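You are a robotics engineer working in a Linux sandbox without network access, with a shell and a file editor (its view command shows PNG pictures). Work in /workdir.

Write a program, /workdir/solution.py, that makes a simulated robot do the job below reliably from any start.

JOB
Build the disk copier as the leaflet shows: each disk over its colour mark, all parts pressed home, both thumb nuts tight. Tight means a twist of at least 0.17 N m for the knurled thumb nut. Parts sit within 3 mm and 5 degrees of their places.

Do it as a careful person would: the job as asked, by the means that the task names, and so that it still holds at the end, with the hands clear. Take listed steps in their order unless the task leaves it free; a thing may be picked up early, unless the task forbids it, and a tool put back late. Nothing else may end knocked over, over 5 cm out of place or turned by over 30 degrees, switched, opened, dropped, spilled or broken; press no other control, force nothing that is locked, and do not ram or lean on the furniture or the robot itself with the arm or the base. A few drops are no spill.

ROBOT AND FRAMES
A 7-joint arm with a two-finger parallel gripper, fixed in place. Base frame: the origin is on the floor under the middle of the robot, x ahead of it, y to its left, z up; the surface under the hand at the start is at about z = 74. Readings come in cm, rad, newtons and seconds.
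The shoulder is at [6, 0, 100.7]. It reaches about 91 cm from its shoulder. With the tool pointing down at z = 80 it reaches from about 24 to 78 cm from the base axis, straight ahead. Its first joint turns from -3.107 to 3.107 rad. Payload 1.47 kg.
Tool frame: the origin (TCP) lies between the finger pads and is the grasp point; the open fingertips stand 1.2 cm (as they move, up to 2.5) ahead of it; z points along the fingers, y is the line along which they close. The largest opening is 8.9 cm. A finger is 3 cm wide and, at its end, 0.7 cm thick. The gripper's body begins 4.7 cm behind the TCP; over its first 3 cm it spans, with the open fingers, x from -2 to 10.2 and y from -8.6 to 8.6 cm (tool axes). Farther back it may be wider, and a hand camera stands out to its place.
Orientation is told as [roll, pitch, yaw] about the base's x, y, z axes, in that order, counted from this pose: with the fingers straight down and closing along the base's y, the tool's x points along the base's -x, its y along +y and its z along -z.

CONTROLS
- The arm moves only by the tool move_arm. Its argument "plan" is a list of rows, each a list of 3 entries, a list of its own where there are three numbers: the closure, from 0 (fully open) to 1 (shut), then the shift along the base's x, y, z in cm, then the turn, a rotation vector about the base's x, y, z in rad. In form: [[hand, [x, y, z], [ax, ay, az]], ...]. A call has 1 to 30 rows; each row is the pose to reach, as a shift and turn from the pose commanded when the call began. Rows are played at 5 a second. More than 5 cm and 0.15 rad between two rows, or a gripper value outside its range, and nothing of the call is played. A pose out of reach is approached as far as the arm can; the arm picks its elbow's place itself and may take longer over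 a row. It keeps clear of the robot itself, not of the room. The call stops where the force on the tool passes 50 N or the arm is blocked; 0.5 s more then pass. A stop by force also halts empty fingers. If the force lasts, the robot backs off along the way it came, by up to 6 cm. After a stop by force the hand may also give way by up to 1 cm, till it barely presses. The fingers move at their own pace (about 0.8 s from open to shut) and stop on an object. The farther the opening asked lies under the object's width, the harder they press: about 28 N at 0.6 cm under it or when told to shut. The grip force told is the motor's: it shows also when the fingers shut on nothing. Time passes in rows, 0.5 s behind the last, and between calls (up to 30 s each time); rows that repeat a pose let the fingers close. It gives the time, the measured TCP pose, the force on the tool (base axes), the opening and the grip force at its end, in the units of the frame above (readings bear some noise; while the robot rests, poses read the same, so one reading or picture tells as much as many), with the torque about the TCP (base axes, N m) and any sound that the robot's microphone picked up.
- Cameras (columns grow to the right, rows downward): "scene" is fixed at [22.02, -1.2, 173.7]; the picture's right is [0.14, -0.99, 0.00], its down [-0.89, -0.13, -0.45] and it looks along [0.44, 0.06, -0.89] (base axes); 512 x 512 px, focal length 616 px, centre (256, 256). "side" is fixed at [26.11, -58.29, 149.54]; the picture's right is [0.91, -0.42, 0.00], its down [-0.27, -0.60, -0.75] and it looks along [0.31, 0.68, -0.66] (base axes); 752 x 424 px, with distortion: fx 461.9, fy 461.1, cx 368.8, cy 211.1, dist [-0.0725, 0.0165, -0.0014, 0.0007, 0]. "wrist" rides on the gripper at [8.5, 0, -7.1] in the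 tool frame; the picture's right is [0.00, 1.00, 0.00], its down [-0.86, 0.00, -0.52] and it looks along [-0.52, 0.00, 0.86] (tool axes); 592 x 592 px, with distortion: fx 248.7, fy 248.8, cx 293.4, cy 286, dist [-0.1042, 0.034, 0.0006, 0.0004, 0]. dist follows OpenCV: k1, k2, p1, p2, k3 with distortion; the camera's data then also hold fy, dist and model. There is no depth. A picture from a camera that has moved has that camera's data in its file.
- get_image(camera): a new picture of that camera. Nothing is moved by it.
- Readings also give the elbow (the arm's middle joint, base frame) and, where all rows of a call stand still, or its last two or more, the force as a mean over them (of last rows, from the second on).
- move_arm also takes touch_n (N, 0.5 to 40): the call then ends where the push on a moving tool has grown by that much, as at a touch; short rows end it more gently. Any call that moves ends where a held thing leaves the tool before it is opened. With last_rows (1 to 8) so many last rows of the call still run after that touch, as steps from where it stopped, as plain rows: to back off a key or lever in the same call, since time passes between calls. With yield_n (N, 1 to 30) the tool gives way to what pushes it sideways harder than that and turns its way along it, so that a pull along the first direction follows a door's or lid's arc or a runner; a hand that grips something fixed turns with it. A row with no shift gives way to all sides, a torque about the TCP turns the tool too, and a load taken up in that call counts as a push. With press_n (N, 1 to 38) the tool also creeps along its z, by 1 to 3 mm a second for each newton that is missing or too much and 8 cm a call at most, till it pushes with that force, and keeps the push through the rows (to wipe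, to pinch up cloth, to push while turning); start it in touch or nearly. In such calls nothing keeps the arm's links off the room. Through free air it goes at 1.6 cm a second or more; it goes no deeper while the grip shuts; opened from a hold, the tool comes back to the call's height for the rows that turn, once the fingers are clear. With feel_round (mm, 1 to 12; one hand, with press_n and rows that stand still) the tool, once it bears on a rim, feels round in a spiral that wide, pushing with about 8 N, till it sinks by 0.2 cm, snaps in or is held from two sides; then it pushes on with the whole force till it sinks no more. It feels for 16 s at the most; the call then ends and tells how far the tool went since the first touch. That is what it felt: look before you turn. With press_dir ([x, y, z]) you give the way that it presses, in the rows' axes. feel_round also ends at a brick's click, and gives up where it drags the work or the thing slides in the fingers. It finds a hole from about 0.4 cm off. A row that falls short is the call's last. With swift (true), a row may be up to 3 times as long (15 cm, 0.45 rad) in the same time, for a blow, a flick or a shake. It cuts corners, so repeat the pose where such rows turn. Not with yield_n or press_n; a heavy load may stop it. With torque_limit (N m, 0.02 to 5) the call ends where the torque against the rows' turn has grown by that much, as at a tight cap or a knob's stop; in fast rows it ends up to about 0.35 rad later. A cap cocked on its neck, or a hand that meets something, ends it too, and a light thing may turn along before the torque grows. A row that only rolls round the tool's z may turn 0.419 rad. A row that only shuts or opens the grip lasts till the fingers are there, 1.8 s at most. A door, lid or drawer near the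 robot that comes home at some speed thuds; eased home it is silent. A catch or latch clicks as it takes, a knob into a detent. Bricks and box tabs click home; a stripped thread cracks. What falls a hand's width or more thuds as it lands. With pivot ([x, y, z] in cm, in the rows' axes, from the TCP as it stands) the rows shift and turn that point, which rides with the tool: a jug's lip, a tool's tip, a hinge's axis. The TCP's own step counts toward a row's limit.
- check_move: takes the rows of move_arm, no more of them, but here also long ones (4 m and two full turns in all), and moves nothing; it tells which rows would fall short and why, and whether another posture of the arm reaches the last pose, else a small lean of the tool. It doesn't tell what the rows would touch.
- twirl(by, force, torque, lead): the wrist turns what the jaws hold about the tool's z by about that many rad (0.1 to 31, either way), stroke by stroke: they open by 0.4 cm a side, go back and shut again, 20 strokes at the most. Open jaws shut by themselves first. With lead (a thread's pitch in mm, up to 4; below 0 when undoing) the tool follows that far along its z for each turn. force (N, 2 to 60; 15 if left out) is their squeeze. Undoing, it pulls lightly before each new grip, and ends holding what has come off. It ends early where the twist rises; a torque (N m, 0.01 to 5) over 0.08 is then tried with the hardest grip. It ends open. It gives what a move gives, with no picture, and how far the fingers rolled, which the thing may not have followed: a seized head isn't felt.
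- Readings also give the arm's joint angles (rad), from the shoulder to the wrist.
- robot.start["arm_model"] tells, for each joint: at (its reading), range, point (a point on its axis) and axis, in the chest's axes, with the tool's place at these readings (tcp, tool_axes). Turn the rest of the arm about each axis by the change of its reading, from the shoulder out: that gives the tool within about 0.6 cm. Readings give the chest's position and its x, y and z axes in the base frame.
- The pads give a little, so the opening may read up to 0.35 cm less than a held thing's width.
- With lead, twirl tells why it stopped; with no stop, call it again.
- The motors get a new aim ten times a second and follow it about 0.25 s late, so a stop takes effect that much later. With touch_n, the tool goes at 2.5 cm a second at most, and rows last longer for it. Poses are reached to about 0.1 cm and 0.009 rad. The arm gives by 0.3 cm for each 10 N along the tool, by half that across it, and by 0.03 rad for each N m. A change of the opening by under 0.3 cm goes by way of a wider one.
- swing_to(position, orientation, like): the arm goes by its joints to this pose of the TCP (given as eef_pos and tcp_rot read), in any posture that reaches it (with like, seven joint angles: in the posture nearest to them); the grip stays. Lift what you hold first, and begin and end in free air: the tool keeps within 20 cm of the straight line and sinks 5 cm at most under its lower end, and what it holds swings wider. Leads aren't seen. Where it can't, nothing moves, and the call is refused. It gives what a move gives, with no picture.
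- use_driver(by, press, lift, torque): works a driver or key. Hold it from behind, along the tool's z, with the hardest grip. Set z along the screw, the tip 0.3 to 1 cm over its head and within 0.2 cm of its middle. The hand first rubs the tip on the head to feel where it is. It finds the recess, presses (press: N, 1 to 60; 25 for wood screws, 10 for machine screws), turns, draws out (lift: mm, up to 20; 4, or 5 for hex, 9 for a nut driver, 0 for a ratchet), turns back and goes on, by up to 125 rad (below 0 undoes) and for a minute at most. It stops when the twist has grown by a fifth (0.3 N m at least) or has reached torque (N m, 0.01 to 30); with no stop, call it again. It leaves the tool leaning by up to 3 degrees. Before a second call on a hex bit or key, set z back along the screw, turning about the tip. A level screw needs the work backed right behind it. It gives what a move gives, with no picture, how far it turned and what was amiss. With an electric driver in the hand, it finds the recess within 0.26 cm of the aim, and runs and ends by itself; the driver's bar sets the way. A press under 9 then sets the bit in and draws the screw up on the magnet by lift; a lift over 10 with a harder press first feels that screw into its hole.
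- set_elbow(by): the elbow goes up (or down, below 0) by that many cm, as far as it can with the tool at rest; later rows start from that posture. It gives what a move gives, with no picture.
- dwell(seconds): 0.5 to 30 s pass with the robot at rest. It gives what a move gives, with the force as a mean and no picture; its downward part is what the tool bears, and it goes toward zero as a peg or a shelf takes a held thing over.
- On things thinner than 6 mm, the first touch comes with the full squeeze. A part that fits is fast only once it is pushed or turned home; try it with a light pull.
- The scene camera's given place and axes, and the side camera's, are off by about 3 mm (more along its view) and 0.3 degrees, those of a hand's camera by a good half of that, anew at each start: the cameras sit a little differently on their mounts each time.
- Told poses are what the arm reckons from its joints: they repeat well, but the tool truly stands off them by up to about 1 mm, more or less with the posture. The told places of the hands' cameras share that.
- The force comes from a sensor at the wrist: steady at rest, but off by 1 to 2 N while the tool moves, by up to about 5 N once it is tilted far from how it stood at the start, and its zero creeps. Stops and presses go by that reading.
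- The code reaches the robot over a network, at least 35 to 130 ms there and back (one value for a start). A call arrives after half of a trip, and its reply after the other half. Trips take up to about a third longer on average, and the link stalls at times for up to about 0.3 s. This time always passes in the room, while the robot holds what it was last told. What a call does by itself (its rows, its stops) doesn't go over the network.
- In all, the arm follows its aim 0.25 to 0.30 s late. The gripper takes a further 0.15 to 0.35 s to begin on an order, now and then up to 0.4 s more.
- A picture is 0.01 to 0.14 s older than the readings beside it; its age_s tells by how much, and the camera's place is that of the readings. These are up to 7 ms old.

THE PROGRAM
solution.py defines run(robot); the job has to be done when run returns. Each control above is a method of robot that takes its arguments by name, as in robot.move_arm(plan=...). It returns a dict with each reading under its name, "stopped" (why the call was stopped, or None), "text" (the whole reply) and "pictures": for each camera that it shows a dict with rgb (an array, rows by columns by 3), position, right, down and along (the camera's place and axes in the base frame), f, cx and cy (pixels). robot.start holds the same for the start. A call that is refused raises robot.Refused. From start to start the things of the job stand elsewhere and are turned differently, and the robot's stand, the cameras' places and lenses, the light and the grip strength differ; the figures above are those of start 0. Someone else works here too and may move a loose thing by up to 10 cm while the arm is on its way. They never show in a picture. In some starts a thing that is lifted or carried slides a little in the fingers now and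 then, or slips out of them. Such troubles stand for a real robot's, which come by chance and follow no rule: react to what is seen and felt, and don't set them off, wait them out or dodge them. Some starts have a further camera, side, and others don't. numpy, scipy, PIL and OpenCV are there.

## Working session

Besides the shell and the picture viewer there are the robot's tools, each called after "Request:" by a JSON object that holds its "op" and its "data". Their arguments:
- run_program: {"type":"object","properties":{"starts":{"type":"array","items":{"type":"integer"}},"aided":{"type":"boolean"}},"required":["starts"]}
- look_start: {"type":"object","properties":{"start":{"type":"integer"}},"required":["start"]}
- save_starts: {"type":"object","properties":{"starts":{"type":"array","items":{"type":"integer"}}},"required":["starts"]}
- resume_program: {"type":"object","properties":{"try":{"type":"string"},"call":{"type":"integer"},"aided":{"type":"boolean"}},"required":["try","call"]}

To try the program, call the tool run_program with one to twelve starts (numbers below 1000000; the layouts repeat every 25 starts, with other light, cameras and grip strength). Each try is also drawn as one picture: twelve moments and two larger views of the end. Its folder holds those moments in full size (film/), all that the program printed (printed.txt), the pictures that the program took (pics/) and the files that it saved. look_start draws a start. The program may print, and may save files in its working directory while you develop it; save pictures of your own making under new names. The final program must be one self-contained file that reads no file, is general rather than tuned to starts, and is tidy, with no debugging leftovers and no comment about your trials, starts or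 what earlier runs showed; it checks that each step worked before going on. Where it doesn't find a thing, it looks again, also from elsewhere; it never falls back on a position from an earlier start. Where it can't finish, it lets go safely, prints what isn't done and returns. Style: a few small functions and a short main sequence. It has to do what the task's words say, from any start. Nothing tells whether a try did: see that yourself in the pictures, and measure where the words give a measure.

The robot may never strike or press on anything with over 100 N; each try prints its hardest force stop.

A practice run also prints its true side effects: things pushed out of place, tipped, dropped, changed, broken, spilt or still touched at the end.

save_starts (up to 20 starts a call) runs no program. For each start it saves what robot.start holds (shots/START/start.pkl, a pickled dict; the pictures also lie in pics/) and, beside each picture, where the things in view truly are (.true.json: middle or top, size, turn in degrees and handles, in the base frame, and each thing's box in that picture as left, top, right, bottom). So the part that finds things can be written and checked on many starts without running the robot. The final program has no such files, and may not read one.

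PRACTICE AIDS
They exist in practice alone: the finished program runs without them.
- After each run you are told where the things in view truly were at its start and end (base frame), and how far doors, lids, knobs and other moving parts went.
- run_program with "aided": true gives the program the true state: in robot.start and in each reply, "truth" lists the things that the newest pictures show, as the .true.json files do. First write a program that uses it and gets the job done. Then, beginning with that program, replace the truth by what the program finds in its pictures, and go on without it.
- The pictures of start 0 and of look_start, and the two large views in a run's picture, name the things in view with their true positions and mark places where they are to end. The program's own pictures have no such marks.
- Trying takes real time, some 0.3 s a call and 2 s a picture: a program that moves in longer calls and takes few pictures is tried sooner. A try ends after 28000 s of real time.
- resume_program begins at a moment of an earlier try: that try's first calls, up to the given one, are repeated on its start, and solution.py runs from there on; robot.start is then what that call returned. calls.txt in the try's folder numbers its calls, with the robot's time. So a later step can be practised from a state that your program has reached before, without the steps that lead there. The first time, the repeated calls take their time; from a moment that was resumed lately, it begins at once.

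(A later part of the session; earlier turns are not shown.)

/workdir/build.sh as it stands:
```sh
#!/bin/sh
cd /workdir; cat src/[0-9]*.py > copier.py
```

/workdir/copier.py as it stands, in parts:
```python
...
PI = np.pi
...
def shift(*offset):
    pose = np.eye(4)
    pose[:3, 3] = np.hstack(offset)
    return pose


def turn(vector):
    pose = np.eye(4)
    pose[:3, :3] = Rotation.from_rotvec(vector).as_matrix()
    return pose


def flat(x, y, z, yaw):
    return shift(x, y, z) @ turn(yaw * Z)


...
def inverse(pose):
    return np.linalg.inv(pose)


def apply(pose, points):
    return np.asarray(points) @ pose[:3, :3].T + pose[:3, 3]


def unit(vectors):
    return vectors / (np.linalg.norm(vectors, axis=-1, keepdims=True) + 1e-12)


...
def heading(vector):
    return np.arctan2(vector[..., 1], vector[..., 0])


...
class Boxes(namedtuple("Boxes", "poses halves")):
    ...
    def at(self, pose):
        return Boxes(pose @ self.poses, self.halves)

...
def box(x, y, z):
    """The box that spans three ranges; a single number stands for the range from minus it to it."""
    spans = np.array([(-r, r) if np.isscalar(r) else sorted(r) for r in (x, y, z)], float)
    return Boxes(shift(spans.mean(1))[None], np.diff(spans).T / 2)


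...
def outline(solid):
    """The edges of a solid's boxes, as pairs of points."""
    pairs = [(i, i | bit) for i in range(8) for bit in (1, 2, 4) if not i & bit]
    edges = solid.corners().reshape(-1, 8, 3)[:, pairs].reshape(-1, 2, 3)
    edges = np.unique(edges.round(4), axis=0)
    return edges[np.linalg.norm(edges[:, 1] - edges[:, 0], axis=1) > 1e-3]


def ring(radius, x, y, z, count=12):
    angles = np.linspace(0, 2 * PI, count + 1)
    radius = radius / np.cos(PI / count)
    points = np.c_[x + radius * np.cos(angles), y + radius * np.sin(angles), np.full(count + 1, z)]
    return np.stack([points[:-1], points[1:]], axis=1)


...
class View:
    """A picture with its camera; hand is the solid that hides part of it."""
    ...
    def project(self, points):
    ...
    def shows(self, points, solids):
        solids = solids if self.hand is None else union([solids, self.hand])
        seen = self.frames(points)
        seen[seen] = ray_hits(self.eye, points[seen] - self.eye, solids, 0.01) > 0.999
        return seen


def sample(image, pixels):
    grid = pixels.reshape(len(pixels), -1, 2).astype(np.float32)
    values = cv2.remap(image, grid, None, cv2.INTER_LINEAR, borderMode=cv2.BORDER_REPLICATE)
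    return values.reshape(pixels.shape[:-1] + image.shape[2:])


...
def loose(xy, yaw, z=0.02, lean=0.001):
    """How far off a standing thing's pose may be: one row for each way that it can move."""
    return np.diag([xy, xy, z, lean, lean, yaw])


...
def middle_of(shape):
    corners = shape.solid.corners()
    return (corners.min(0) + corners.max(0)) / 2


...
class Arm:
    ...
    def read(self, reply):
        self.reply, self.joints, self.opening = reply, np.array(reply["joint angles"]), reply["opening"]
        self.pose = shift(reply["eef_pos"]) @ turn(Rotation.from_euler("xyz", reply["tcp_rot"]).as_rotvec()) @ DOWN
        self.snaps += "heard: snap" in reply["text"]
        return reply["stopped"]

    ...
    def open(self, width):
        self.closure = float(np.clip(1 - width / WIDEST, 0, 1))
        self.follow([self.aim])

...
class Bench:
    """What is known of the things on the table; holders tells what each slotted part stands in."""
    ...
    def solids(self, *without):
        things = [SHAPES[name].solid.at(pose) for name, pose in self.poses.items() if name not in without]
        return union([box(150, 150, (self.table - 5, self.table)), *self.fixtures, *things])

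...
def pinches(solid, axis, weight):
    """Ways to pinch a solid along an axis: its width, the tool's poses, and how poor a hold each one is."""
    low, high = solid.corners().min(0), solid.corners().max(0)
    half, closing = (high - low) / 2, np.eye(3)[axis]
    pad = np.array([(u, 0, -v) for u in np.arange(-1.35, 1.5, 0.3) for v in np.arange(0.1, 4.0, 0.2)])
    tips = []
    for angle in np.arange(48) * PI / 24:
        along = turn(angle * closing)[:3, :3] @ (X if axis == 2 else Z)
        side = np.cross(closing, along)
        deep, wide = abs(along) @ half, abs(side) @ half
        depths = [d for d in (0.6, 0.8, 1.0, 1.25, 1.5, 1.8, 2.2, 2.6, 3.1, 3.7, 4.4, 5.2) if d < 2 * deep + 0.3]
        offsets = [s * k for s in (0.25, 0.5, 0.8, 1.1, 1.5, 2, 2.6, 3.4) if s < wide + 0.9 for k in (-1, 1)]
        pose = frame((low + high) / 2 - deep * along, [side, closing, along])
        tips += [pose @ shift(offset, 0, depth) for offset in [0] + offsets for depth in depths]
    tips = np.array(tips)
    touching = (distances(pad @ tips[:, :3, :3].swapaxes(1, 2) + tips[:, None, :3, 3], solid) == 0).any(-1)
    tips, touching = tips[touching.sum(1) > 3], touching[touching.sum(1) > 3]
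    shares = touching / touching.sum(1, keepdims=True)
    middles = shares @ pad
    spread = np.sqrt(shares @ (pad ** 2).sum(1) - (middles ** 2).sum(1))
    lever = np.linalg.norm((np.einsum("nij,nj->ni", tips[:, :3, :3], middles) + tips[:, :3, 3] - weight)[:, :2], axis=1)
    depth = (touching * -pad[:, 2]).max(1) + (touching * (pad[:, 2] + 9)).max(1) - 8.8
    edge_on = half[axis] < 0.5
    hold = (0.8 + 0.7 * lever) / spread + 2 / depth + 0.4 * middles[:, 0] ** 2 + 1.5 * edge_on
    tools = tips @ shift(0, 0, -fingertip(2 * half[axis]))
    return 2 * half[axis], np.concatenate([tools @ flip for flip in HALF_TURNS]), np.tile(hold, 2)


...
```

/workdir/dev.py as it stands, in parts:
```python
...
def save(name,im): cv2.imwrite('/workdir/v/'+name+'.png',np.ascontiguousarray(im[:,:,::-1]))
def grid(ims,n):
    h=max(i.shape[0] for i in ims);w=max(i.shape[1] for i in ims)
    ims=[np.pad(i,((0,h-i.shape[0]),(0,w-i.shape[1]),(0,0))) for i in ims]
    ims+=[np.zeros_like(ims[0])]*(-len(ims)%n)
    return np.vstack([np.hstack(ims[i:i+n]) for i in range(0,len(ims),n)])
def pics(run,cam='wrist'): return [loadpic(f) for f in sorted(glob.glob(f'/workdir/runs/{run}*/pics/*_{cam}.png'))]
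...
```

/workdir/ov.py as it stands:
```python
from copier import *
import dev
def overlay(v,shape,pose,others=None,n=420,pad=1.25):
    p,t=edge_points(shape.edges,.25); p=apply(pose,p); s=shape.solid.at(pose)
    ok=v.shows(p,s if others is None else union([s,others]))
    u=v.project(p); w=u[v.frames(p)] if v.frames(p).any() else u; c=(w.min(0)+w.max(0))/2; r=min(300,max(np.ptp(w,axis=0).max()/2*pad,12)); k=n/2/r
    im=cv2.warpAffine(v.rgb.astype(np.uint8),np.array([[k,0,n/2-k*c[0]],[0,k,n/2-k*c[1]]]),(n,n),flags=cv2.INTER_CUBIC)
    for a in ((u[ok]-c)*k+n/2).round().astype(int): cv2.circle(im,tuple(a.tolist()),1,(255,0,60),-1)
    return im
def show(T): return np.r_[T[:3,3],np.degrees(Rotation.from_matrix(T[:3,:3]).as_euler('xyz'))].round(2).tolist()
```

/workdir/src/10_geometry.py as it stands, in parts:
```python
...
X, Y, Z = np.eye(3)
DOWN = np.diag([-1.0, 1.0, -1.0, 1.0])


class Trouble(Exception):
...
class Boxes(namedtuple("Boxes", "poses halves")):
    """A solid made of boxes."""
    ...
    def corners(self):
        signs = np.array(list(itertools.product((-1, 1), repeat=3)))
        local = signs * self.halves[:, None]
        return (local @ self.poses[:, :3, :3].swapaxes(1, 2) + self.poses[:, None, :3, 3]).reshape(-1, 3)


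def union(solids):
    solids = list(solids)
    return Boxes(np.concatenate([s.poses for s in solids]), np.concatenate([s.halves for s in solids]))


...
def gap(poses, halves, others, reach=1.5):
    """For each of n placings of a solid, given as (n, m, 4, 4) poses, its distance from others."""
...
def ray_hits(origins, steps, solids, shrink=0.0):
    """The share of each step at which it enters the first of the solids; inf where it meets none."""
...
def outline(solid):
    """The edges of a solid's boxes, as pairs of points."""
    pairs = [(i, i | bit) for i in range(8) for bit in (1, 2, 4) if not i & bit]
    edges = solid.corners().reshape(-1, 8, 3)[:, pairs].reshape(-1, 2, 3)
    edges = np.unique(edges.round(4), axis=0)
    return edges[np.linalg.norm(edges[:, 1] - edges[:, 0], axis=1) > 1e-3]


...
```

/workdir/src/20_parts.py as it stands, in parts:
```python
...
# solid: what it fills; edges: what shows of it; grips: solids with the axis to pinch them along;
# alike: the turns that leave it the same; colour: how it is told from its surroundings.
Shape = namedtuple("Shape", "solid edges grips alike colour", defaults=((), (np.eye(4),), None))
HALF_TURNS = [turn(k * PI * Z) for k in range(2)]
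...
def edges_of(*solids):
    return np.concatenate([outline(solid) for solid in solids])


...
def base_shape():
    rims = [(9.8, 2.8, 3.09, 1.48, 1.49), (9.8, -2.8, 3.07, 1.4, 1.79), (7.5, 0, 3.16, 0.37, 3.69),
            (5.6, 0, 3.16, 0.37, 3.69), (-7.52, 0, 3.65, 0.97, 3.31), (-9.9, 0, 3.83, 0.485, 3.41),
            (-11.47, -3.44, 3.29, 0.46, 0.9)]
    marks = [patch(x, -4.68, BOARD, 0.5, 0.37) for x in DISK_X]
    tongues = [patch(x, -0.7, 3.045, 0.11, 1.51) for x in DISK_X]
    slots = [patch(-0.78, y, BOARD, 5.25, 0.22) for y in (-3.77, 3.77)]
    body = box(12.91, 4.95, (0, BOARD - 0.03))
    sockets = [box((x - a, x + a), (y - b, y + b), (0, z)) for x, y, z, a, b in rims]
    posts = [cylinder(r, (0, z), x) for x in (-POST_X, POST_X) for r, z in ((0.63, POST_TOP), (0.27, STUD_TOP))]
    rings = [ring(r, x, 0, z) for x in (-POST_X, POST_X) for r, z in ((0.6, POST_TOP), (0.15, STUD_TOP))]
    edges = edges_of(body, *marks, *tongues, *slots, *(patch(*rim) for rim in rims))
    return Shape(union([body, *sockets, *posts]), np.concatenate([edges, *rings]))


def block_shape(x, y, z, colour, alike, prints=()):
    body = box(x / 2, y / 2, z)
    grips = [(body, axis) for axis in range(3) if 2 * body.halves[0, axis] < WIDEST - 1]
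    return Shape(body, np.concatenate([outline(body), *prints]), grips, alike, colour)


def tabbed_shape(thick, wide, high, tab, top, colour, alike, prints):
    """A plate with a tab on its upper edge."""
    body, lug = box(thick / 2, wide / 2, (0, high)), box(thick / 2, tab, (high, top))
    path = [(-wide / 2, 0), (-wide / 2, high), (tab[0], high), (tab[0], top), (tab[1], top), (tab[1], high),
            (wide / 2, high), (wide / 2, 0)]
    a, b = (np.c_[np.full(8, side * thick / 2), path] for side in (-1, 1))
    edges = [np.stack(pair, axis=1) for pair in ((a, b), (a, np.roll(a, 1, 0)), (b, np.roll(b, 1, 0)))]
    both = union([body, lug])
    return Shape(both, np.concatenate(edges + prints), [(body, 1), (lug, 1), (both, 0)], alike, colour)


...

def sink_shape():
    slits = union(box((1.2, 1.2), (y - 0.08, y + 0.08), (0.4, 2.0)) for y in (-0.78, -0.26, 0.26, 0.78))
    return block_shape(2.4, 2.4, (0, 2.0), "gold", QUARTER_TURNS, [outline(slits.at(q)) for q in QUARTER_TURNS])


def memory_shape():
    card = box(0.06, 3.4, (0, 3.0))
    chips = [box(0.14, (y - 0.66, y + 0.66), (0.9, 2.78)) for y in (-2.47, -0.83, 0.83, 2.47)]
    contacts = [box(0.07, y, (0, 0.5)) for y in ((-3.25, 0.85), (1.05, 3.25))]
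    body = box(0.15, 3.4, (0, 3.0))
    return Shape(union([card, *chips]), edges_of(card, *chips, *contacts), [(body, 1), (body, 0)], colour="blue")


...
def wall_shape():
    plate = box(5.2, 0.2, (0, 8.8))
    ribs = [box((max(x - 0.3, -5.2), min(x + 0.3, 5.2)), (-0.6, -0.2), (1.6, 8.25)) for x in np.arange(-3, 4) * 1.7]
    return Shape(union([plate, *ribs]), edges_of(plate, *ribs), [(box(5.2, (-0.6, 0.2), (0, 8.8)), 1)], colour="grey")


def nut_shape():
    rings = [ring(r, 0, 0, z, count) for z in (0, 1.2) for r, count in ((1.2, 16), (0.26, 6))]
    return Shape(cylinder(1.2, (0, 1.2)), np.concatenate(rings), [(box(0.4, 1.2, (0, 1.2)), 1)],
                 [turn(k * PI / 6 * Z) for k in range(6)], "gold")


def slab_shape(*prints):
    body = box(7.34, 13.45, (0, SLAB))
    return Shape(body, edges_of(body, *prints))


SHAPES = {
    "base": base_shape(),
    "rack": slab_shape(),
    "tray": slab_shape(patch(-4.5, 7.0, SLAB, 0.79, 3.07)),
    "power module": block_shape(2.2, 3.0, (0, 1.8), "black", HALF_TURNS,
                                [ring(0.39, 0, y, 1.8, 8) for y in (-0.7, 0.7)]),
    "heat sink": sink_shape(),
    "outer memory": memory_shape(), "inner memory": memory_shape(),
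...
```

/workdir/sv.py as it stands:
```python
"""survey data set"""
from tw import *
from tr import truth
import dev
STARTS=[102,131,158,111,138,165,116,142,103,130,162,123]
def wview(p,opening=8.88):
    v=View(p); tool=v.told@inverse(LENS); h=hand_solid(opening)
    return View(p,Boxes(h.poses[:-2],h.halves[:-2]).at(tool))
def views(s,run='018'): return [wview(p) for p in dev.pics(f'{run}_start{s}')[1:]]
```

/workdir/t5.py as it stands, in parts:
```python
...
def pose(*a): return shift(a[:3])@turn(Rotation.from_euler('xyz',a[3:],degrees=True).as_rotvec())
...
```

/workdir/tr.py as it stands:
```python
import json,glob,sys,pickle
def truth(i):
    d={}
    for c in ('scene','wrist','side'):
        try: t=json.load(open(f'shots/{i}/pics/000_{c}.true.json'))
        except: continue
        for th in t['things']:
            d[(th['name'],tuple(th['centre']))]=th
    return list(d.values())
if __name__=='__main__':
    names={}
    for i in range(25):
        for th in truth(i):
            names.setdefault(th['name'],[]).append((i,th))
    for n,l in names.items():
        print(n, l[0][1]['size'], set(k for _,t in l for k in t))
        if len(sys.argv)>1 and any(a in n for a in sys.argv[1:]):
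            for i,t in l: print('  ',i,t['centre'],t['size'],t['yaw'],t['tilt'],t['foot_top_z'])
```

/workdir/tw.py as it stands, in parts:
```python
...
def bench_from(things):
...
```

```bash
cd /workdir && cat > src/35_find.py <<'E'
# ---------------------------------------------------------------- finding things

# Redness and yellowness, their spread, and the range of the logarithm of lightness, with its softness.
COLOURS = {
    "beige": (0.04, 0.15, 0.04, -1.1, 0.5, 0.1), "paper": (0.012, 0.045, 0.02, -0.25, 0.6, 0.08),
    "dark": (-0.05, -0.04, 0.14, -9, -0.6, 0.08), "black": (-0.03, -0.03, 0.2, -9, -1.15, 0.13),
    "gold": (0.2, 0.72, 0.24, -1.3, 0.6, 0.1), "purple": (0.27, -0.33, 0.16, -1.4, 0.4, 0.1),
    "pink": (0.28, 0.06, 0.08, -0.9, 0.4, 0.1), "grey": (-0.02, -0.02, 0.05, -0.8, -0.1, 0.08),
    "red": (0.95, 0.48, 0.25, -1.6, 0.3, 0.1), "orange": (0.62, 0.72, 0.2, -1.4, 0.4, 0.1),
    "yellow": (0.13, 0.9, 0.22, -1.2, 0.6, 0.1), "green": (-0.6, 0.25, 0.22, -1.6, 0.3, 0.1),
    "blue": (-0.3, -0.6, 0.25, -1.8, 0.3, 0.1), "white": (0.0, 0.02, 0.05, -0.3, 0.9, 0.1),
}


def white_of(views):
    """The colour of the gripper's grey body, at the lightness of the room's lighter surfaces."""
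    body = np.mean([np.median(view.rgb[-60:, 200:400], axis=(0, 1)) for view in views], axis=0)
    return body / body.mean() * np.percentile([view.rgb[:450:4, ::4].mean(-1) for view in views], 75)


def likeness(rgb, colour):
    """How much white-balanced pixels look of a colour, from 0 to 1."""
    redness, yellowness, spread, darkest, lightest, soft = COLOURS[colour]
    r, g, b = np.moveaxis(rgb, -1, 0)
    level = (r + g + b) / 3 + 0.045
    off = ((r - g) / level - redness) ** 2 + (((r + g) / 2 - b) / level - yellowness) ** 2
    light = np.log(level - 0.035)
    return np.exp(-(off / spread ** 2) ** 2 / 8) / (1 + np.exp((darkest - light) / soft) + np.exp((light - lightest) / soft))


def colour_layers(view, colour, white, covers):
    """For each pixel, its likeness to the colour and a weight: both are 0 where the hand or the covers are."""
    free = np.pad(np.ones(np.subtract(view.rgb.shape[:2], 2), np.float32), 1)
    solid = union([view.hand, *covers])
    ends = solid.corners().reshape(-1, 8, 3)[:, BOX_EDGES]
    points = np.linspace(ends[:, :, 0], ends[:, :, 1], 9, axis=1).reshape(len(ends), -1, 3)
    for pixels, ahead in zip(view.project(points), (points - view.eye) @ view.pose[:3, 2] > 1):
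        if ahead.any():
            cv2.fillConvexPoly(free, cv2.convexHull(pixels[ahead].astype(np.int32)), 0)
    return np.dstack([free * likeness(cv2.GaussianBlur(view.rgb, None, 0.8) / white, colour), free]).astype(np.float32)


def colour_at(points, sights):
    """How much points look of a colour, on average over the sights: views with their colour layers."""
    sums = sum(sample(layers, view.project(points).reshape(-1, len(points.T[0].T[0]) if points.ndim > 2 else 1, 2)) for view, layers in sights)
    return sums[..., 0] / (sums[..., 1] + 0.7)


def contrast(shape, poses, sights):
    """For each pose, how much more of its colour shows within a shape's outline than round it."""
    volumes = shape.solid.halves.prod(1)
    largest, random = np.argsort(-volumes)[:4], np.random.default_rng(0)
    body = Boxes(shape.solid.poses[largest], shape.solid.halves[largest])
    which = random.choice(len(largest), 90, p=volumes[largest] / volumes[largest].sum())
    surface = random.uniform(-1, 1, (90, 3))
    surface /= abs(surface).max(1, keepdims=True)
    band = np.clip(0.1 * body.halves.max() + 0.3, 0.45, 1.2)
    inner, outer = (np.einsum("kij,kj->ki", body.poses[which, :3, :3], surface * np.maximum(body.halves[which] + grow, 0))
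                    + body.poses[which, :3, 3] for grow in (-0.35 * band, band))
    points = np.r_[inner[:50], outer] @ poses[:, :3, :3].swapaxes(1, 2) + poses[:, None, :3, 3]
    within, around = np.zeros((2, len(poses), 2))
    for view, layers in sights:
        eyes = np.einsum("nij,ni->nj", poses[:, :3, :3], view.eye - poses[:, :3, 3])[:, None]
        beside = ray_hits(eyes, outer - eyes, body, -0.35 * band) == np.inf
        values = sample(layers, view.project(points))
        within += values[:, :50].sum(1)
        around += (values[:, 50:] * beside[..., None]).sum(1)
    return within[:, 0] / (within[:, 1] + 25) - (around[:, 0] + 3) / (around[:, 1] + 10)


def moved(poses, centres, amounts):
    """Poses after shifts and turns about centres."""
    turns = Rotation.from_rotvec(amounts[:, 3:]).as_matrix()
    result = poses.copy()
    result[:, :3] = turns @ poses[:, :3]
    result[:, :3, 3] += centres + amounts[:, :3] - np.einsum("nij,nj->ni", turns, centres)
    return result


def climb(shape, poses, sights, doubt, others):
    """Lets the best of many poses climb, by steps within the doubt, to where the shape stands out most."""
    random, middle = np.random.default_rng(0), np.r_[middle_of(shape), 1]
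    core = Boxes(shape.solid.poses[:1], np.maximum(shape.solid.halves[:1] - 0.4, 0))

    def merit(poses):
        sunk = np.minimum(gap(poses[:, None] @ core.poses, core.halves, others, 0.0), 0)
        return contrast(shape, poses, sights) + 0.5 * sunk

    merits = merit(poses)
    for count, size in zip((60, 50, 40, 30, 20, 16, 12, 10, 8, 8, 8, 8), 0.82 ** np.arange(12)):
        keep = np.argsort(-merits)[:count]
        parents = np.repeat(poses[keep], 8, axis=0)
        young = moved(parents, (parents @ middle)[:, :3], size * random.normal(size=(len(parents), len(doubt))) @ doubt)
        family = np.concatenate([poses[keep, None], young.reshape(-1, 8, 4, 4)], axis=1)
        merits = np.c_[merits[keep], merit(young).reshape(-1, 8)]
        poses, merits = family[np.arange(len(keep)), merits.argmax(1)], merits.max(1)
    return poses[np.argsort(-merits)], np.sort(merits)[::-1]
E
python - <<'E'
import re
p='/workdir/src/10_geometry.py'; s=open(p).read()
s=s.replace('''    pairs = [(i, i | bit) for i in range(8) for bit in (1, 2, 4) if not i & bit]
    edges = solid.corners().reshape(-1, 8, 3)[:, pairs].reshape(-1, 2, 3)''','''    edges = solid.corners().reshape(-1, 8, 3)[:, BOX_EDGES].reshape(-1, 2, 3)''')
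s=s.replace('''DOWN = np.diag([-1.0, 1.0, -1.0, 1.0])
''','''DOWN = np.diag([-1.0, 1.0, -1.0, 1.0])
BOX_EDGES = [(i, i | bit) for i in range(8) for bit in (1, 2, 4) if not i & bit]
''')
open(p,'w').write(s)
E
./build.sh; cat > t22.py <<'E'
from sv import *
import sys
out=[]
for s,k in ((102,3),(165,2),(111,2)):
    V=views(s); w=white_of(V); v=V[k]
    out.append(v.rgb.astype(np.uint8)[:480])
    for c in ('beige','paper','dark','black','gold'):
        L=colour_layers(v,c,w,[]); out.append((np.dstack([L[...,0],L[...,0],np.maximum(L[...,0],.4*(1-L[...,1]))])*255).astype(np.uint8)[:480])
dev.save('a',cv2.resize(dev.grid(out,6),None,fx=.55,fy=.55,interpolation=cv2.INTER_AREA))
E
python t22.py
```

```text
(no output)
```

View /workdir/v/a.png

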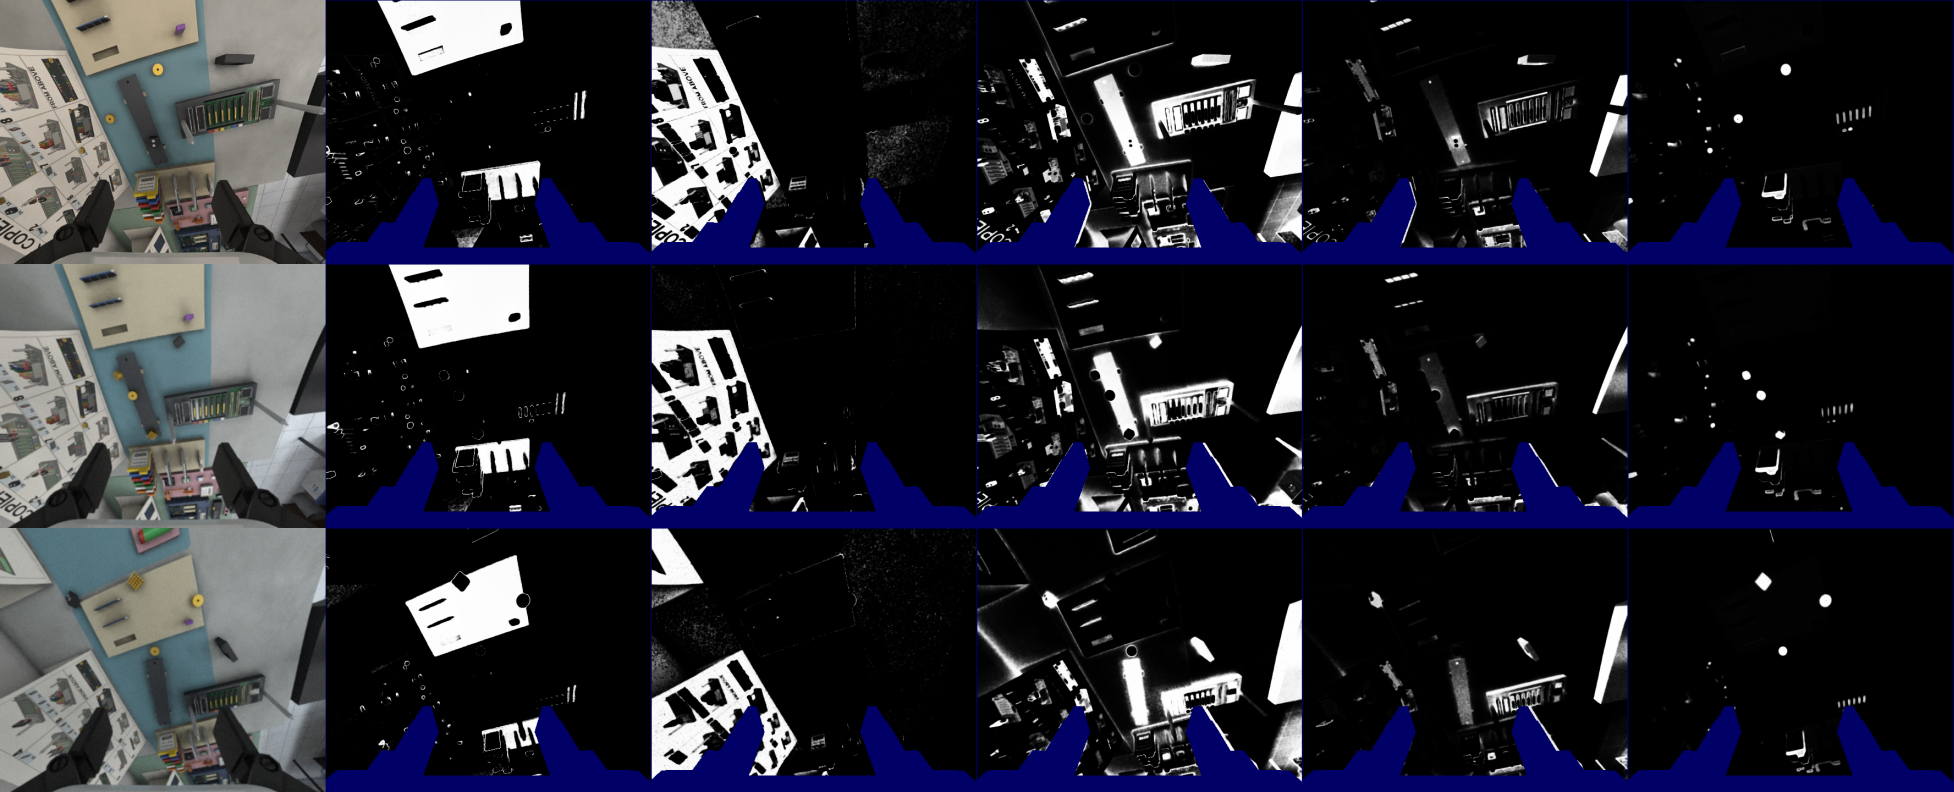

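```bash
cd /workdir && cat > t23.py <<'E'
from sv import *
out=[]
for s in (102,131,165,111,103,158,130):
    V=views(s); b=bench_from(truth(s%25)); b.fixtures=[]
    if 'power module' not in b.poses: continue
    c=apply(b.poses['power module'],[0,0,.9]); n=0
    for v in V:
        if v.shows(c[None],b.solids('power module'))[0] and n<5:
            u=v.project(c); k=250/(7*249/np.linalg.norm(c-v.eye)); n+=1
            im=cv2.warpAffine(v.rgb,np.array([[k,0,125-k*u[0]],[0,k,125-k*u[1]]]),(250,250),flags=cv2.INTER_CUBIC)
            out.append(np.clip((im/255).clip(0)**.7*300,0,255).astype(np.uint8))
    out+=[np.zeros((250,250,3),np.uint8)]*(5-n)
    print(s,[(t['centre'],t['tilt'],t['yaw'],t['foot_top_z']) for t in truth(s%25) if 'power' in t['name']][0])
dev.save('a',dev.grid(out,5))
for i in range(25):
    T=truth(i); b=bench_from(T); 
    if 'power module' in b.poses: print(i,np.round(apply(inverse(b.poses['top bar']),b.poses['power module'][:3,3]),1),round(b.poses['power module'][2,3],1),end='; ')
E
python t23.py
```

```text
102 ([64.5, -6.7, 76.7], 0, 171.0, [75.8, 77.6])
131 ([-2.9, -58.8, 75.5], 90, -178.0, [74.0, 77.0])
165 ([-10.2, -50.0, 75.5], 90, -57.0, [74.0, 77.0])
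111 ([75.7, -34.2, 75.6], 44, 25.0, [73.9, 77.3])
103 ([60.4, -14.9, 75.5], 90, 26.0, [74.0, 77.0])
158 ([61.6, 4.4, 74.9], 0, 80.0, [74.0, 75.8])
130 ([45.3, -23.6, 74.9], 0, -63.0, [74.0, 75.8])
0 [32.9 -0.8 -1.2] 74.0; 1 [ 24.3 -14.4   0.6] 75.8; 2 [-4.7 -0.6  0.6] 75.8; 3 [ 13.4 -10.3   0.3] 75.5; 4 [ 33.8 -17.2  -1.2] 74.0; 5 [  9.2 -26.4  -1.2] 74.0; 6 [ 6.  -3.5  0.3] 75.5; 7 [  1.  -20.4  -1.2] 74.0; 8 [-1.7 -6.9 -1.2] 74.0; 9 [ 16.6 -28.3  -1.2] 74.0; 10 [ 4.7  4.  -0.1] 75.1; 11 [31.3 16.   0.4] 75.6; 12 [  1.1 -11.6  -1.2] 74.0; 13 [20.4 -8.6  0.6] 75.8; 14 [ 32.7 -25.   -1.2] 74.0; 15 [ 11.6 -13.7   0.3] 75.5; 16 [3.7 0.9 0.6] 75.8; 17 [36.6  4.3 -1.2] 74.0; 18 [12.3 -1.2  0.6] 75.8; 19 [23.4 -9.3  0.6] 75.8; 20 [  4.2 -21.2  -1.2] 74.0; 21 [2.5 1.3 0.6] 75.8; 22 [ 4.1  9.2 -1.2] 74.0; 23 [37.9 -2.8 -1.2] 74.0; 24 [ 31.9 -26.3  -1.2] 74.0; 
```

View /workdir/v/a.png

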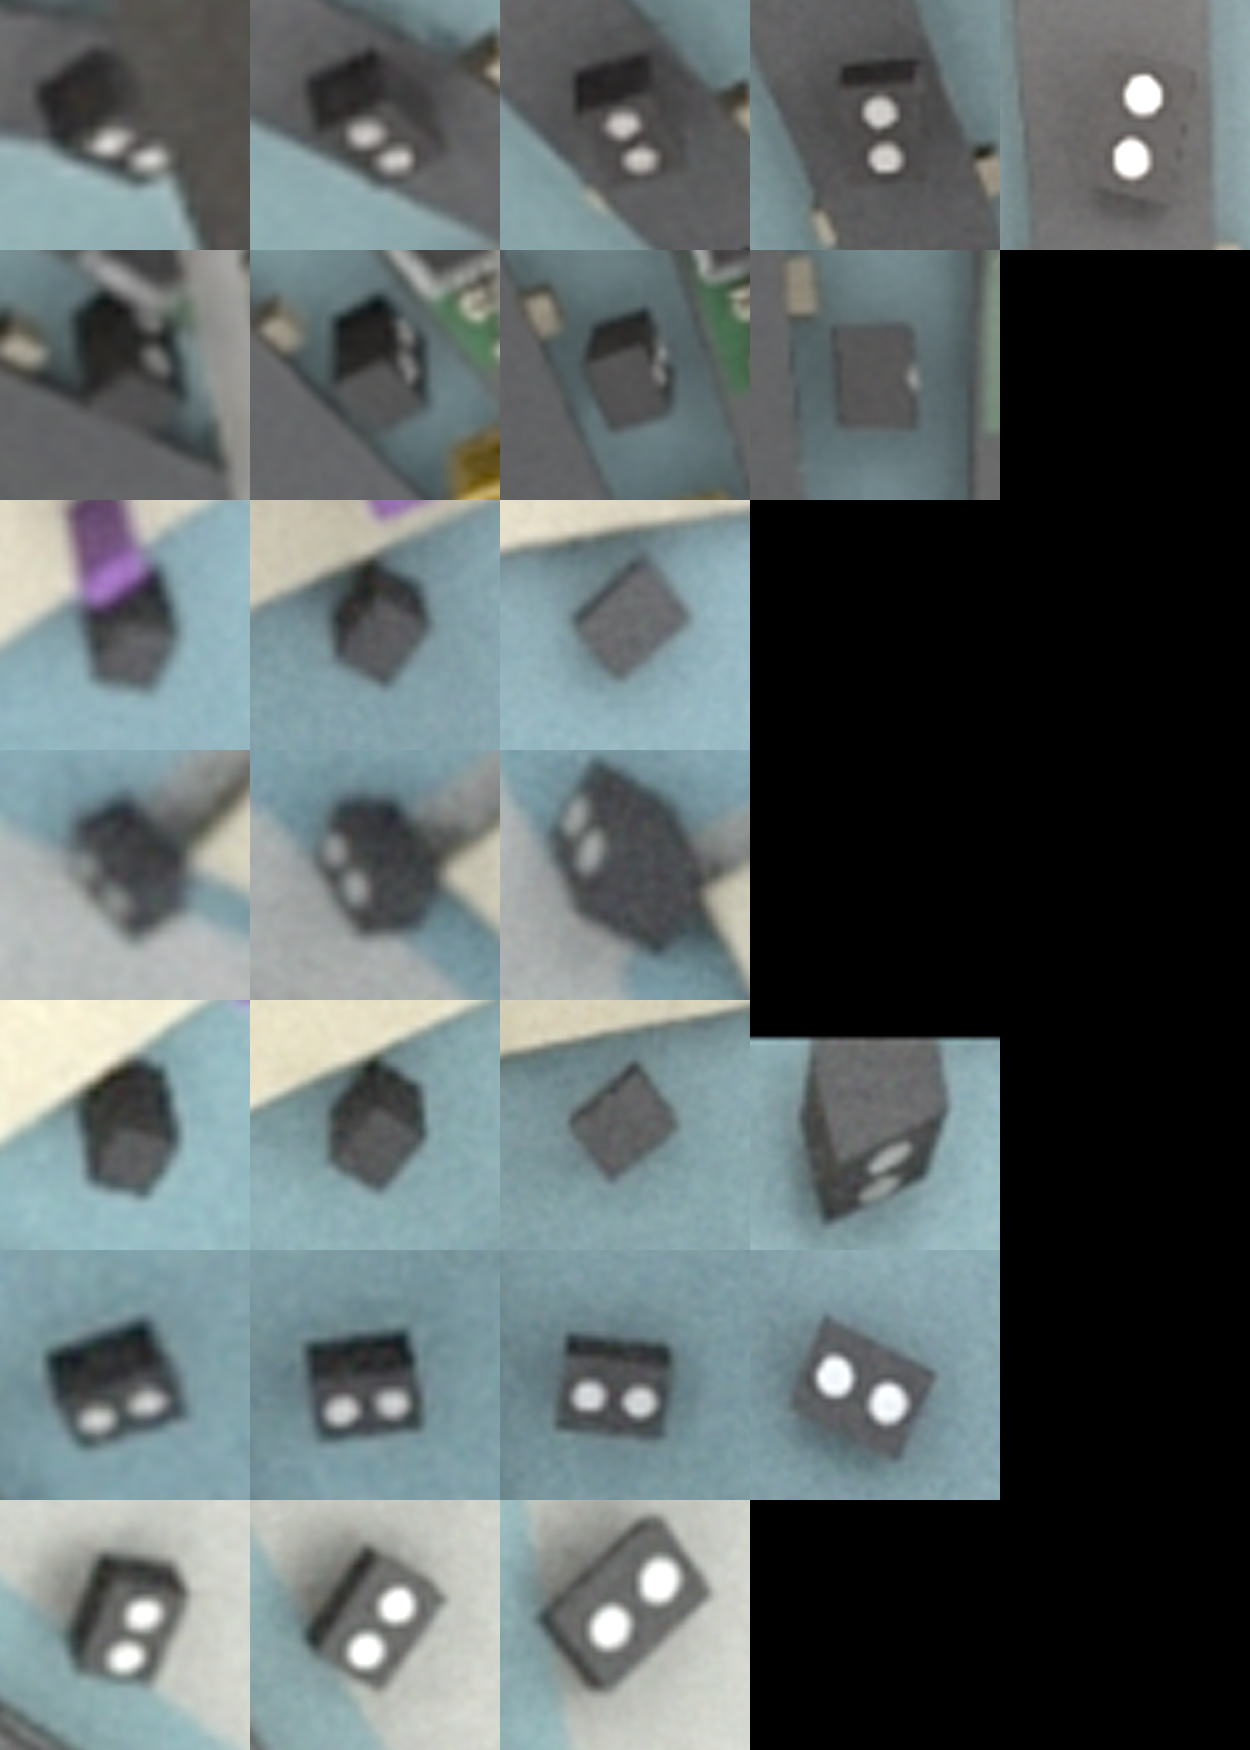

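```bash
cd /workdir && python - <<'E'
p='/workdir/src/35_find.py'; s=open(p).read()
s=s.replace('"black": (-0.03, -0.03, 0.2, -9, -1.15, 0.13)','"black": (-0.03, -0.03, 0.15, -9, -0.85, 0.17)')
a=s.index('def colour_at'); b=s.index('def contrast')
s=s[:a]+'''def colour_at(points, sights):
    """How much points look of a colour, on average over the sights: views with their colour layers."""
    sums = sum(sample(layers, view.project(points)) for view, layers in sights)
    return sums[..., 0] / (sums[..., 1] + 0.7)


'''+s[b:]
s=s.replace('''    points = np.r_[inner[:50], outer] @ poses[:, :3, :3].swapaxes(1, 2) + poses[:, None, :3, 3]
    within, around = np.zeros((2, len(poses), 2))
    for view, layers in sights:
        eyes = np.einsum("nij,ni->nj", poses[:, :3, :3], view.eye - poses[:, :3, 3])[:, None]
        beside = ray_hits(eyes, outer - eyes, body, -0.35 * band) == np.inf
        values = sample(layers, view.project(points))
        within += values[:, :50].sum(1)
        around += (values[:, 50:] * beside[..., None]).sum(1)
    return within[:, 0] / (within[:, 1] + 25) - (around[:, 0] + 3) / (around[:, 1] + 10)
''','''    points = np.r_[inner[:50], outer, shape.marks] @ poses[:, :3, :3].swapaxes(1, 2) + poses[:, None, :3, 3]
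    within, around, marked = np.zeros((3, len(poses), 2))
    for view, layers in sights:
        eyes = np.einsum("nij,ni->nj", poses[:, :3, :3], view.eye - poses[:, :3, 3])[:, None]
        values = sample(layers, view.project(points))
        within += values[:, :50].sum(1)
        around += (values[:, 50:140] * (ray_hits(eyes, outer - eyes, body, -0.35 * band) == np.inf)[..., None]).sum(1)
        marked += (values[:, 140:] * (unit(eyes - shape.marks)[..., 2:] > 0.25)).sum(1)
    return (within[:, 0] / (within[:, 1] + 25) - (around[:, 0] + 3) / (around[:, 1] + 10)
            + (0.3 * marked[:, 1] - 0.6 * marked[:, 0]) / (marked[:, 1] + 8))
''')
s=s.replace('"""For each pose, how much more of its colour shows within a shape\'s outline than round it."""','"""For each pose, how much more of its colour shows within a shape\'s outline than round it and on its marks."""')
s+='''

def search(shape, sights, points, others, upright):
    """The poses, best first, in which a shape stands out most with its middle near one of the points."""
    random = np.random.default_rng(0)
    chances = colour_at(points, sights).ravel().astype(float) ** 3 + 1e-9
    spots = random.choice(points.reshape(-1, 3), 1500, p=chances / chances.sum())
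    poses = np.tile(shift(-middle_of(shape)), (len(spots), 1, 1))
    tumbles = Rotation.random(len(spots), random).as_rotvec() * (np.arange(len(spots)) % 2)[:, None] * (not upright)
    for amounts in (np.c_[0 * spots, tumbles], np.c_[spots, np.outer(random.uniform(0, 2 * PI, len(spots)), Z)]):
        poses = moved(poses, 0 * spots, amounts)
    step = 0.25 + 0.15 * shape.solid.halves.max()
    return climb(shape, poses, sights, loose(step, 0.15, 0, 0) if upright else loose(step, 0.25, step, 0.2), others)


def lattice(centre, reach, heights, step):
    """Points on a square grid round a centre, at some heights."""
    offsets = np.arange(-reach, reach + step / 2, step)
    return np.stack(np.meshgrid(centre[0] + offsets, centre[1] + offsets, heights), -1).reshape(len(offsets), -1, 3)
'''
open(p,'w').write(s)
p='/workdir/src/20_parts.py'; s=open(p).read()
s=s.replace('''# alike: the turns that leave it the same; colour: how it is told from its surroundings.
Shape = namedtuple("Shape", "solid edges grips alike colour", defaults=((), (np.eye(4),), None))''','''# alike: the turns that leave it the same; marks: points on its top that are not of its colour.
Shape = namedtuple("Shape", "solid edges colour grips alike marks", defaults=((), (np.eye(4),), np.zeros((0, 3))))''')
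s=s.replace('return Shape(union([body, *sockets, *posts]), np.concatenate([edges, *rings]))','return Shape(union([body, *sockets, *posts]), np.concatenate([edges, *rings]), "dark")')
s=s.replace('*prints]), grips, alike, colour)','*prints]), colour, grips, alike)')
s=s.replace('np.concatenate(edges + prints), [(body, 1), (lug, 1), (both, 0)], alike, colour)','np.concatenate(edges + prints), colour, [(body, 1), (lug, 1), (both, 0)], alike)')
s=s.replace('*contacts), [(body, 1), (body, 0)], colour="blue")','*contacts), "black", [(body, 1), (body, 0)])')
s=s.replace('edges_of(plate, *ribs), [(box(5.2, (-0.6, 0.2), (0, 8.8)), 1)], colour="grey")','edges_of(plate, *ribs), "grey", [(box(5.2, (-0.6, 0.2), (0, 8.8)), 1)])')
s=s.replace('''np.concatenate(rings), [(box(0.4, 1.2, (0, 1.2)), 1)],
                 [turn(k * PI / 6 * Z) for k in range(6)], "gold")''','''np.concatenate(rings), "gold", [(box(0.4, 1.2, (0, 1.2)), 1)],
                 [turn(k * PI / 6 * Z) for k in range(6)])''')
s=s.replace('return Shape(body, edges_of(body, *prints))','return Shape(body, edges_of(body, *prints), "beige")')
s=s.replace('''def sink_shape():''','''def power_shape():
    caps = [ring(0.39, 0, y, 1.8, 8) for y in (-0.7, 0.7)]
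    marks = np.concatenate([ring(0.15, 0, y, 1.8, 4)[:, 0] for y in (-0.7, 0.7)])
    return block_shape(2.2, 3.0, (0, 1.8), "black", HALF_TURNS, caps)._replace(marks=marks)


def sink_shape():''')
s=s.replace('''    "power module": block_shape(2.2, 3.0, (0, 1.8), "black", HALF_TURNS,
                                [ring(0.39, 0, y, 1.8, 8) for y in (-0.7, 0.7)]),
''','''    "power module": power_shape(),
''')
s=s.replace('''SHAPES = {
''','''def leaflet_shape():
    sheet = box(21, (0, 0.3), (0, 29.7)).at(turn(-0.51 * X))
    return Shape(sheet, outline(sheet), "paper")


SHAPES = {
    "leaflet": leaflet_shape(), "other leaflet": leaflet_shape(),
''')
open(p,'w').write(s)
E
./build.sh; cat > t24.py <<'E'
from sv import *
import time,sys
from ov import show,overlay
out=[]
for s in [int(a) for a in sys.argv[1:]] or STARTS:
    V=views(s); w=white_of(V); T=bench_from(truth(s%25)); b=Bench(74.)
    sv=View(dev.pics(f'018_start{s}','scene')[-1]); c=sv.eye+sv.pose[:3,2]*(74-sv.eye[2])/sv.pose[2,2]
    print(s)
    F=flat(*(T.poses['rack']+T.poses['tray'])[:3,3]/2,heading((T.poses['tray']-T.poses['rack'])[:3,3]))
    for n,z in (('tray',0),('rack',0),('base',0),('top bar',1.2),('leaflet',0),('other leaflet',0)):
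        t=time.time(); sh=SHAPES[n]; S=[(v,colour_layers(v,sh.colour,w,[])) for v in V]
        P,m=search(sh,S,lattice(c,70 if 'leaf' in n else 50,[74+z+middle_of(sh)[2]],1.0),b.solids(),True)
        b.poses[n]=P[0]
        if n in T.poses:
            k=min(('rack','tray') if n in('rack','tray') else (n,),key=lambda k:np.linalg.norm((T.poses[k]-P[0])[:3,3]))
            print('  ',n,k,show(inverse(T.poses[k])@P[0]),m[:3].round(2),round(time.time()-t,1))
        else: print('  ',n,show(inverse(F)@P[0]),m[:3].round(2),round(time.time()-t,1))
E
python t24.py
```

```text
102
   tray tray [0.02, -0.08, 0.0, 0.0, 0.0, -178.96] [0.83 0.82 0.82] 1.1
   rack tray [0.02, -0.08, 0.0, 0.0, 0.0, -178.96] [0.83 0.82 0.82] 0.9
   base base [29.61, -18.48, 0.0, 0.0, 0.0, -103.74] [0.56 0.55 0.55] 3.9
   top bar top bar [-0.17, -0.32, 0.0, 0.0, 0.0, -2.34] [0.72 0.72 0.72] 1.0
   leaflet [0.73, 16.85, 0.0, 0.0, 0.0, -1.95] [0.6  0.45 0.37] 1.0
   other leaflet [-70.07, 14.27, 0.0, 0.0, 0.0, -2.66] [0.46 0.43 0.39] 1.0
131
   tray tray [0.05, -0.19, 0.0, 0.0, 0.0, 0.13] [0.79 0.78 0.78] 1.0
   rack tray [0.05, -0.19, 0.0, 0.0, 0.0, 0.13] [0.79 0.78 0.78] 1.1
   base base [-0.41, 0.26, 0.0, 0.0, 0.0, -178.72] [0.53 0.5  0.48] 3.6
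   top bar top bar [0.12, -0.44, 0.0, 0.0, 0.0, -179.55] [0.67 0.67 0.67] 0.7
   leaflet [-0.33, 16.55, 0.0, 0.0, 0.0, -0.39] [0.64 0.45 0.38] 0.7
   other leaflet [57.58, 17.82, 0.0, 0.0, 0.0, -177.64] [0.36 0.32 0.28] 0.7
158
   tray tray [-0.38, 0.39, 0.0, 0.0, 0.0, 179.5] [0.8  0.8  0.79] 0.7
   rack tray [-0.38, 0.39, 0.0, 0.0, 0.0, 179.5] [0.8  0.8  0.79] 0.7
   base base [22.53, 16.3, 0.0, 0.0, 0.0, 80.4] [0.5  0.46 0.46] 2.5
   top bar top bar [-0.1, 0.41, 0.0, 0.0, 0.0, -0.92] [0.77 0.77 0.77] 0.7
   leaflet [-5.3, 20.56, 0.0, 0.0, 0.0, 7.7] [0.6  0.36 0.33] 0.7
   other leaflet [-74.43, 5.78, 0.0, 0.0, 0.0, 8.49] [0.44 0.37 0.32] 0.7
111
   tray tray [0.39, -0.19, 0.0, 0.0, 0.0, 179.15] [0.79 0.79 0.79] 0.7
   rack tray [0.39, -0.19, 0.0, 0.0, 0.0, 179.15] [0.79 0.79 0.79] 0.8
   base base [0.28, 0.44, 0.0, 0.0, 0.0, -3.27] [0.59 0.53 0.53] 3.7
   top bar top bar [0.49, -0.29, 0.0, 0.0, 0.0, 178.49] [0.7 0.7 0.7] 0.8
   leaflet [-0.2, 19.09, 0.0, 0.0, 0.0, -2.45] [0.71 0.7  0.41] 0.7
   other leaflet [-0.13, 18.91, 0.0, 0.0, 0.0, -2.45] [0.7  0.45 0.45] 0.7
138
   tray tray [-0.02, -0.07, 0.0, 0.0, 0.0, -0.46] [0.79 0.79 0.79] 1.0
   rack tray [-0.02, -0.07, 0.0, 0.0, 0.0, -0.46] [0.79 0.79 0.79] 1.0
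   base base [49.31, 16.91, 0.0, 0.0, 0.0, -142.67] [0.53 0.53 0.53] 3.1
   top bar top bar [-0.04, 0.2, 0.0, 0.0, 0.0, 179.31] [0.7 0.7 0.7] 0.8
   leaflet [-1.83, 17.7, 0.0, 0.0, 0.0, -0.69] [0.58 0.44 0.39] 0.7
   other leaflet [-1.92, 17.81, 0.0, 0.0, 0.0, -0.87] [0.52 0.51 0.44] 0.7
165
   tray tray [-0.04, -0.06, 0.0, 0.0, 0.0, 0.38] [0.81 0.81 0.81] 0.7
   rack tray [-0.04, -0.06, 0.0, 0.0, 0.0, 0.38] [0.81 0.81 0.81] 0.7
   base base [0.1, 0.57, 0.0, 0.0, 0.0, -0.67] [0.62 0.61 0.56] 2.6
   top bar top bar [-0.07, -0.28, 0.0, 0.0, 0.0, -0.12] [0.57 0.57 0.57] 0.9
   leaflet [-0.31, 16.65, 0.0, 0.0, 0.0, -1.59] [0.63 0.63 0.4 ] 0.8
   other leaflet [59.23, 17.66, 0.0, 0.0, 0.0, -179.07] [0.42 0.41 0.4 ] 0.9
116
   tray tray [-0.32, -0.17, 0.0, 0.0, 0.0, 179.56] [0.79 0.79 0.79] 0.8
   rack tray [-0.32, -0.17, 0.0, 0.0, 0.0, 179.56] [0.79 0.79 0.79] 0.7
   base base [0.19, -0.1, 0.0, 0.0, 0.0, -179.91] [0.65 0.62 0.62] 2.6
   top bar top bar [-0.07, -0.13, 0.0, 0.0, 0.0, -178.92] [0.83 0.83 0.83] 1.0
   leaflet [3.06, 22.97, 0.0, 0.0, 0.0, -14.99] [0.7  0.39 0.34] 1.0
   other leaflet [62.92, 6.45, 0.0, 0.0, 0.0, 165.12] [0.43 0.43 0.39] 1.0
142
   tray tray [0.04, 0.15, 0.0, 0.0, 0.0, 178.77] [0.79 0.79 0.79] 0.8
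   rack tray [0.04, 0.15, 0.0, 0.0, 0.0, 178.77] [0.79 0.79 0.79] 0.7
   base base [0.49, -0.61, 0.0, 0.0, 0.0, 177.23] [0.56 0.56 0.56] 2.4
   top bar top bar [-0.3, -0.1, 0.0, 0.0, 0.0, 178.32] [0.74 0.74 0.74] 0.8
   leaflet [56.7, 25.01, 0.0, 0.0, 0.0, 4.95] [0.48 0.46 0.44] 1.0
   other leaflet [-21.84, 29.79, 0.0, 0.0, 0.0, -30.26] [0.4  0.36 0.33] 1.0
103
   tray tray [0.07, 0.16, 0.0, 0.0, 0.0, 0.04] [0.81 0.81 0.81] 0.9
   rack tray [0.07, 0.16, 0.0, 0.0, 0.0, 0.04] [0.81 0.81 0.81] 0.7
   base base [-31.99, 8.85, 0.0, 0.0, 0.0, -94.93] [0.57 0.56 0.55] 2.5
   top bar top bar [0.36, -0.23, 0.0, 0.0, 0.0, 179.26] [0.71 0.71 0.7 ] 0.7
   leaflet [8.0, 18.27, 0.0, 0.0, 0.0, -179.78] [0.37 0.35 0.35] 0.7
   other leaflet [57.93, 16.54, 0.0, 0.0, 0.0, 171.93] [0.39 0.38 0.34] 0.7
130
   tray tray [0.23, 0.03, 0.0, 0.0, 0.0, 0.05] [0.82 0.82 0.82] 0.7
   rack tray [0.23, 0.03, 0.0, 0.0, 0.0, 0.05] [0.82 0.82 0.82] 0.7
   base base [-26.41, -45.94, 0.0, 0.0, 0.0, 68.14] [0.56 0.53 0.53] 3.1
   top bar top bar [0.18, -0.33, 0.0, 0.0, 0.0, 178.83] [0.66 0.64 0.63] 0.9
   leaflet [-11.22, 17.31, 0.0, 0.0, 0.0, -1.34] [0.38 0.37 0.37] 0.7
   other leaflet [-70.68, 13.0, 0.0, 0.0, 0.0, -0.92] [0.49 0.48 0.43] 0.7
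162
   tray tray [0.02, -0.14, 0.0, 0.0, 0.0, -0.03] [0.82 0.82 0.82] 0.7
   rack tray [0.02, -0.14, 0.0, 0.0, 0.0, -0.03] [0.82 0.82 0.82] 0.7
   base base [-4.77, -35.74, 0.0, 0.0, 0.0, 75.1] [0.6  0.6  0.59] 2.7
   top bar top bar [0.43, -0.4, 0.0, 0.0, 0.0, 178.97] [0.71 0.71 0.71] 0.7
   leaflet [1.7, 17.78, 0.0, 0.0, 0.0, -4.96] [0.7  0.42 0.38] 0.7
   other leaflet [59.66, 17.18, 0.0, 0.0, 0.0, -1.86] [0.48 0.38 0.37] 0.8
123
   tray tray [-0.21, 0.1, 0.0, 0.0, 0.0, 0.33] [0.82 0.82 0.81] 0.8
   rack tray [-0.21, 0.1, 0.0, 0.0, 0.0, 0.33] [0.82 0.82 0.81] 0.8
   base base [-23.69, -48.74, 0.0, 0.0, 0.0, 66.89] [0.56 0.56 0.55] 3.4
   top bar top bar [-0.19, -0.27, 0.0, 0.0, 0.0, -0.23] [0.69 0.69 0.68] 0.7
   leaflet [58.17, 20.15, 0.0, 0.0, 0.0, 177.84] [0.41 0.41 0.31] 0.8
   other leaflet [-24.47, 30.13, 0.0, 0.0, 0.0, -42.02] [0.35 0.33 0.31] 0.9
```

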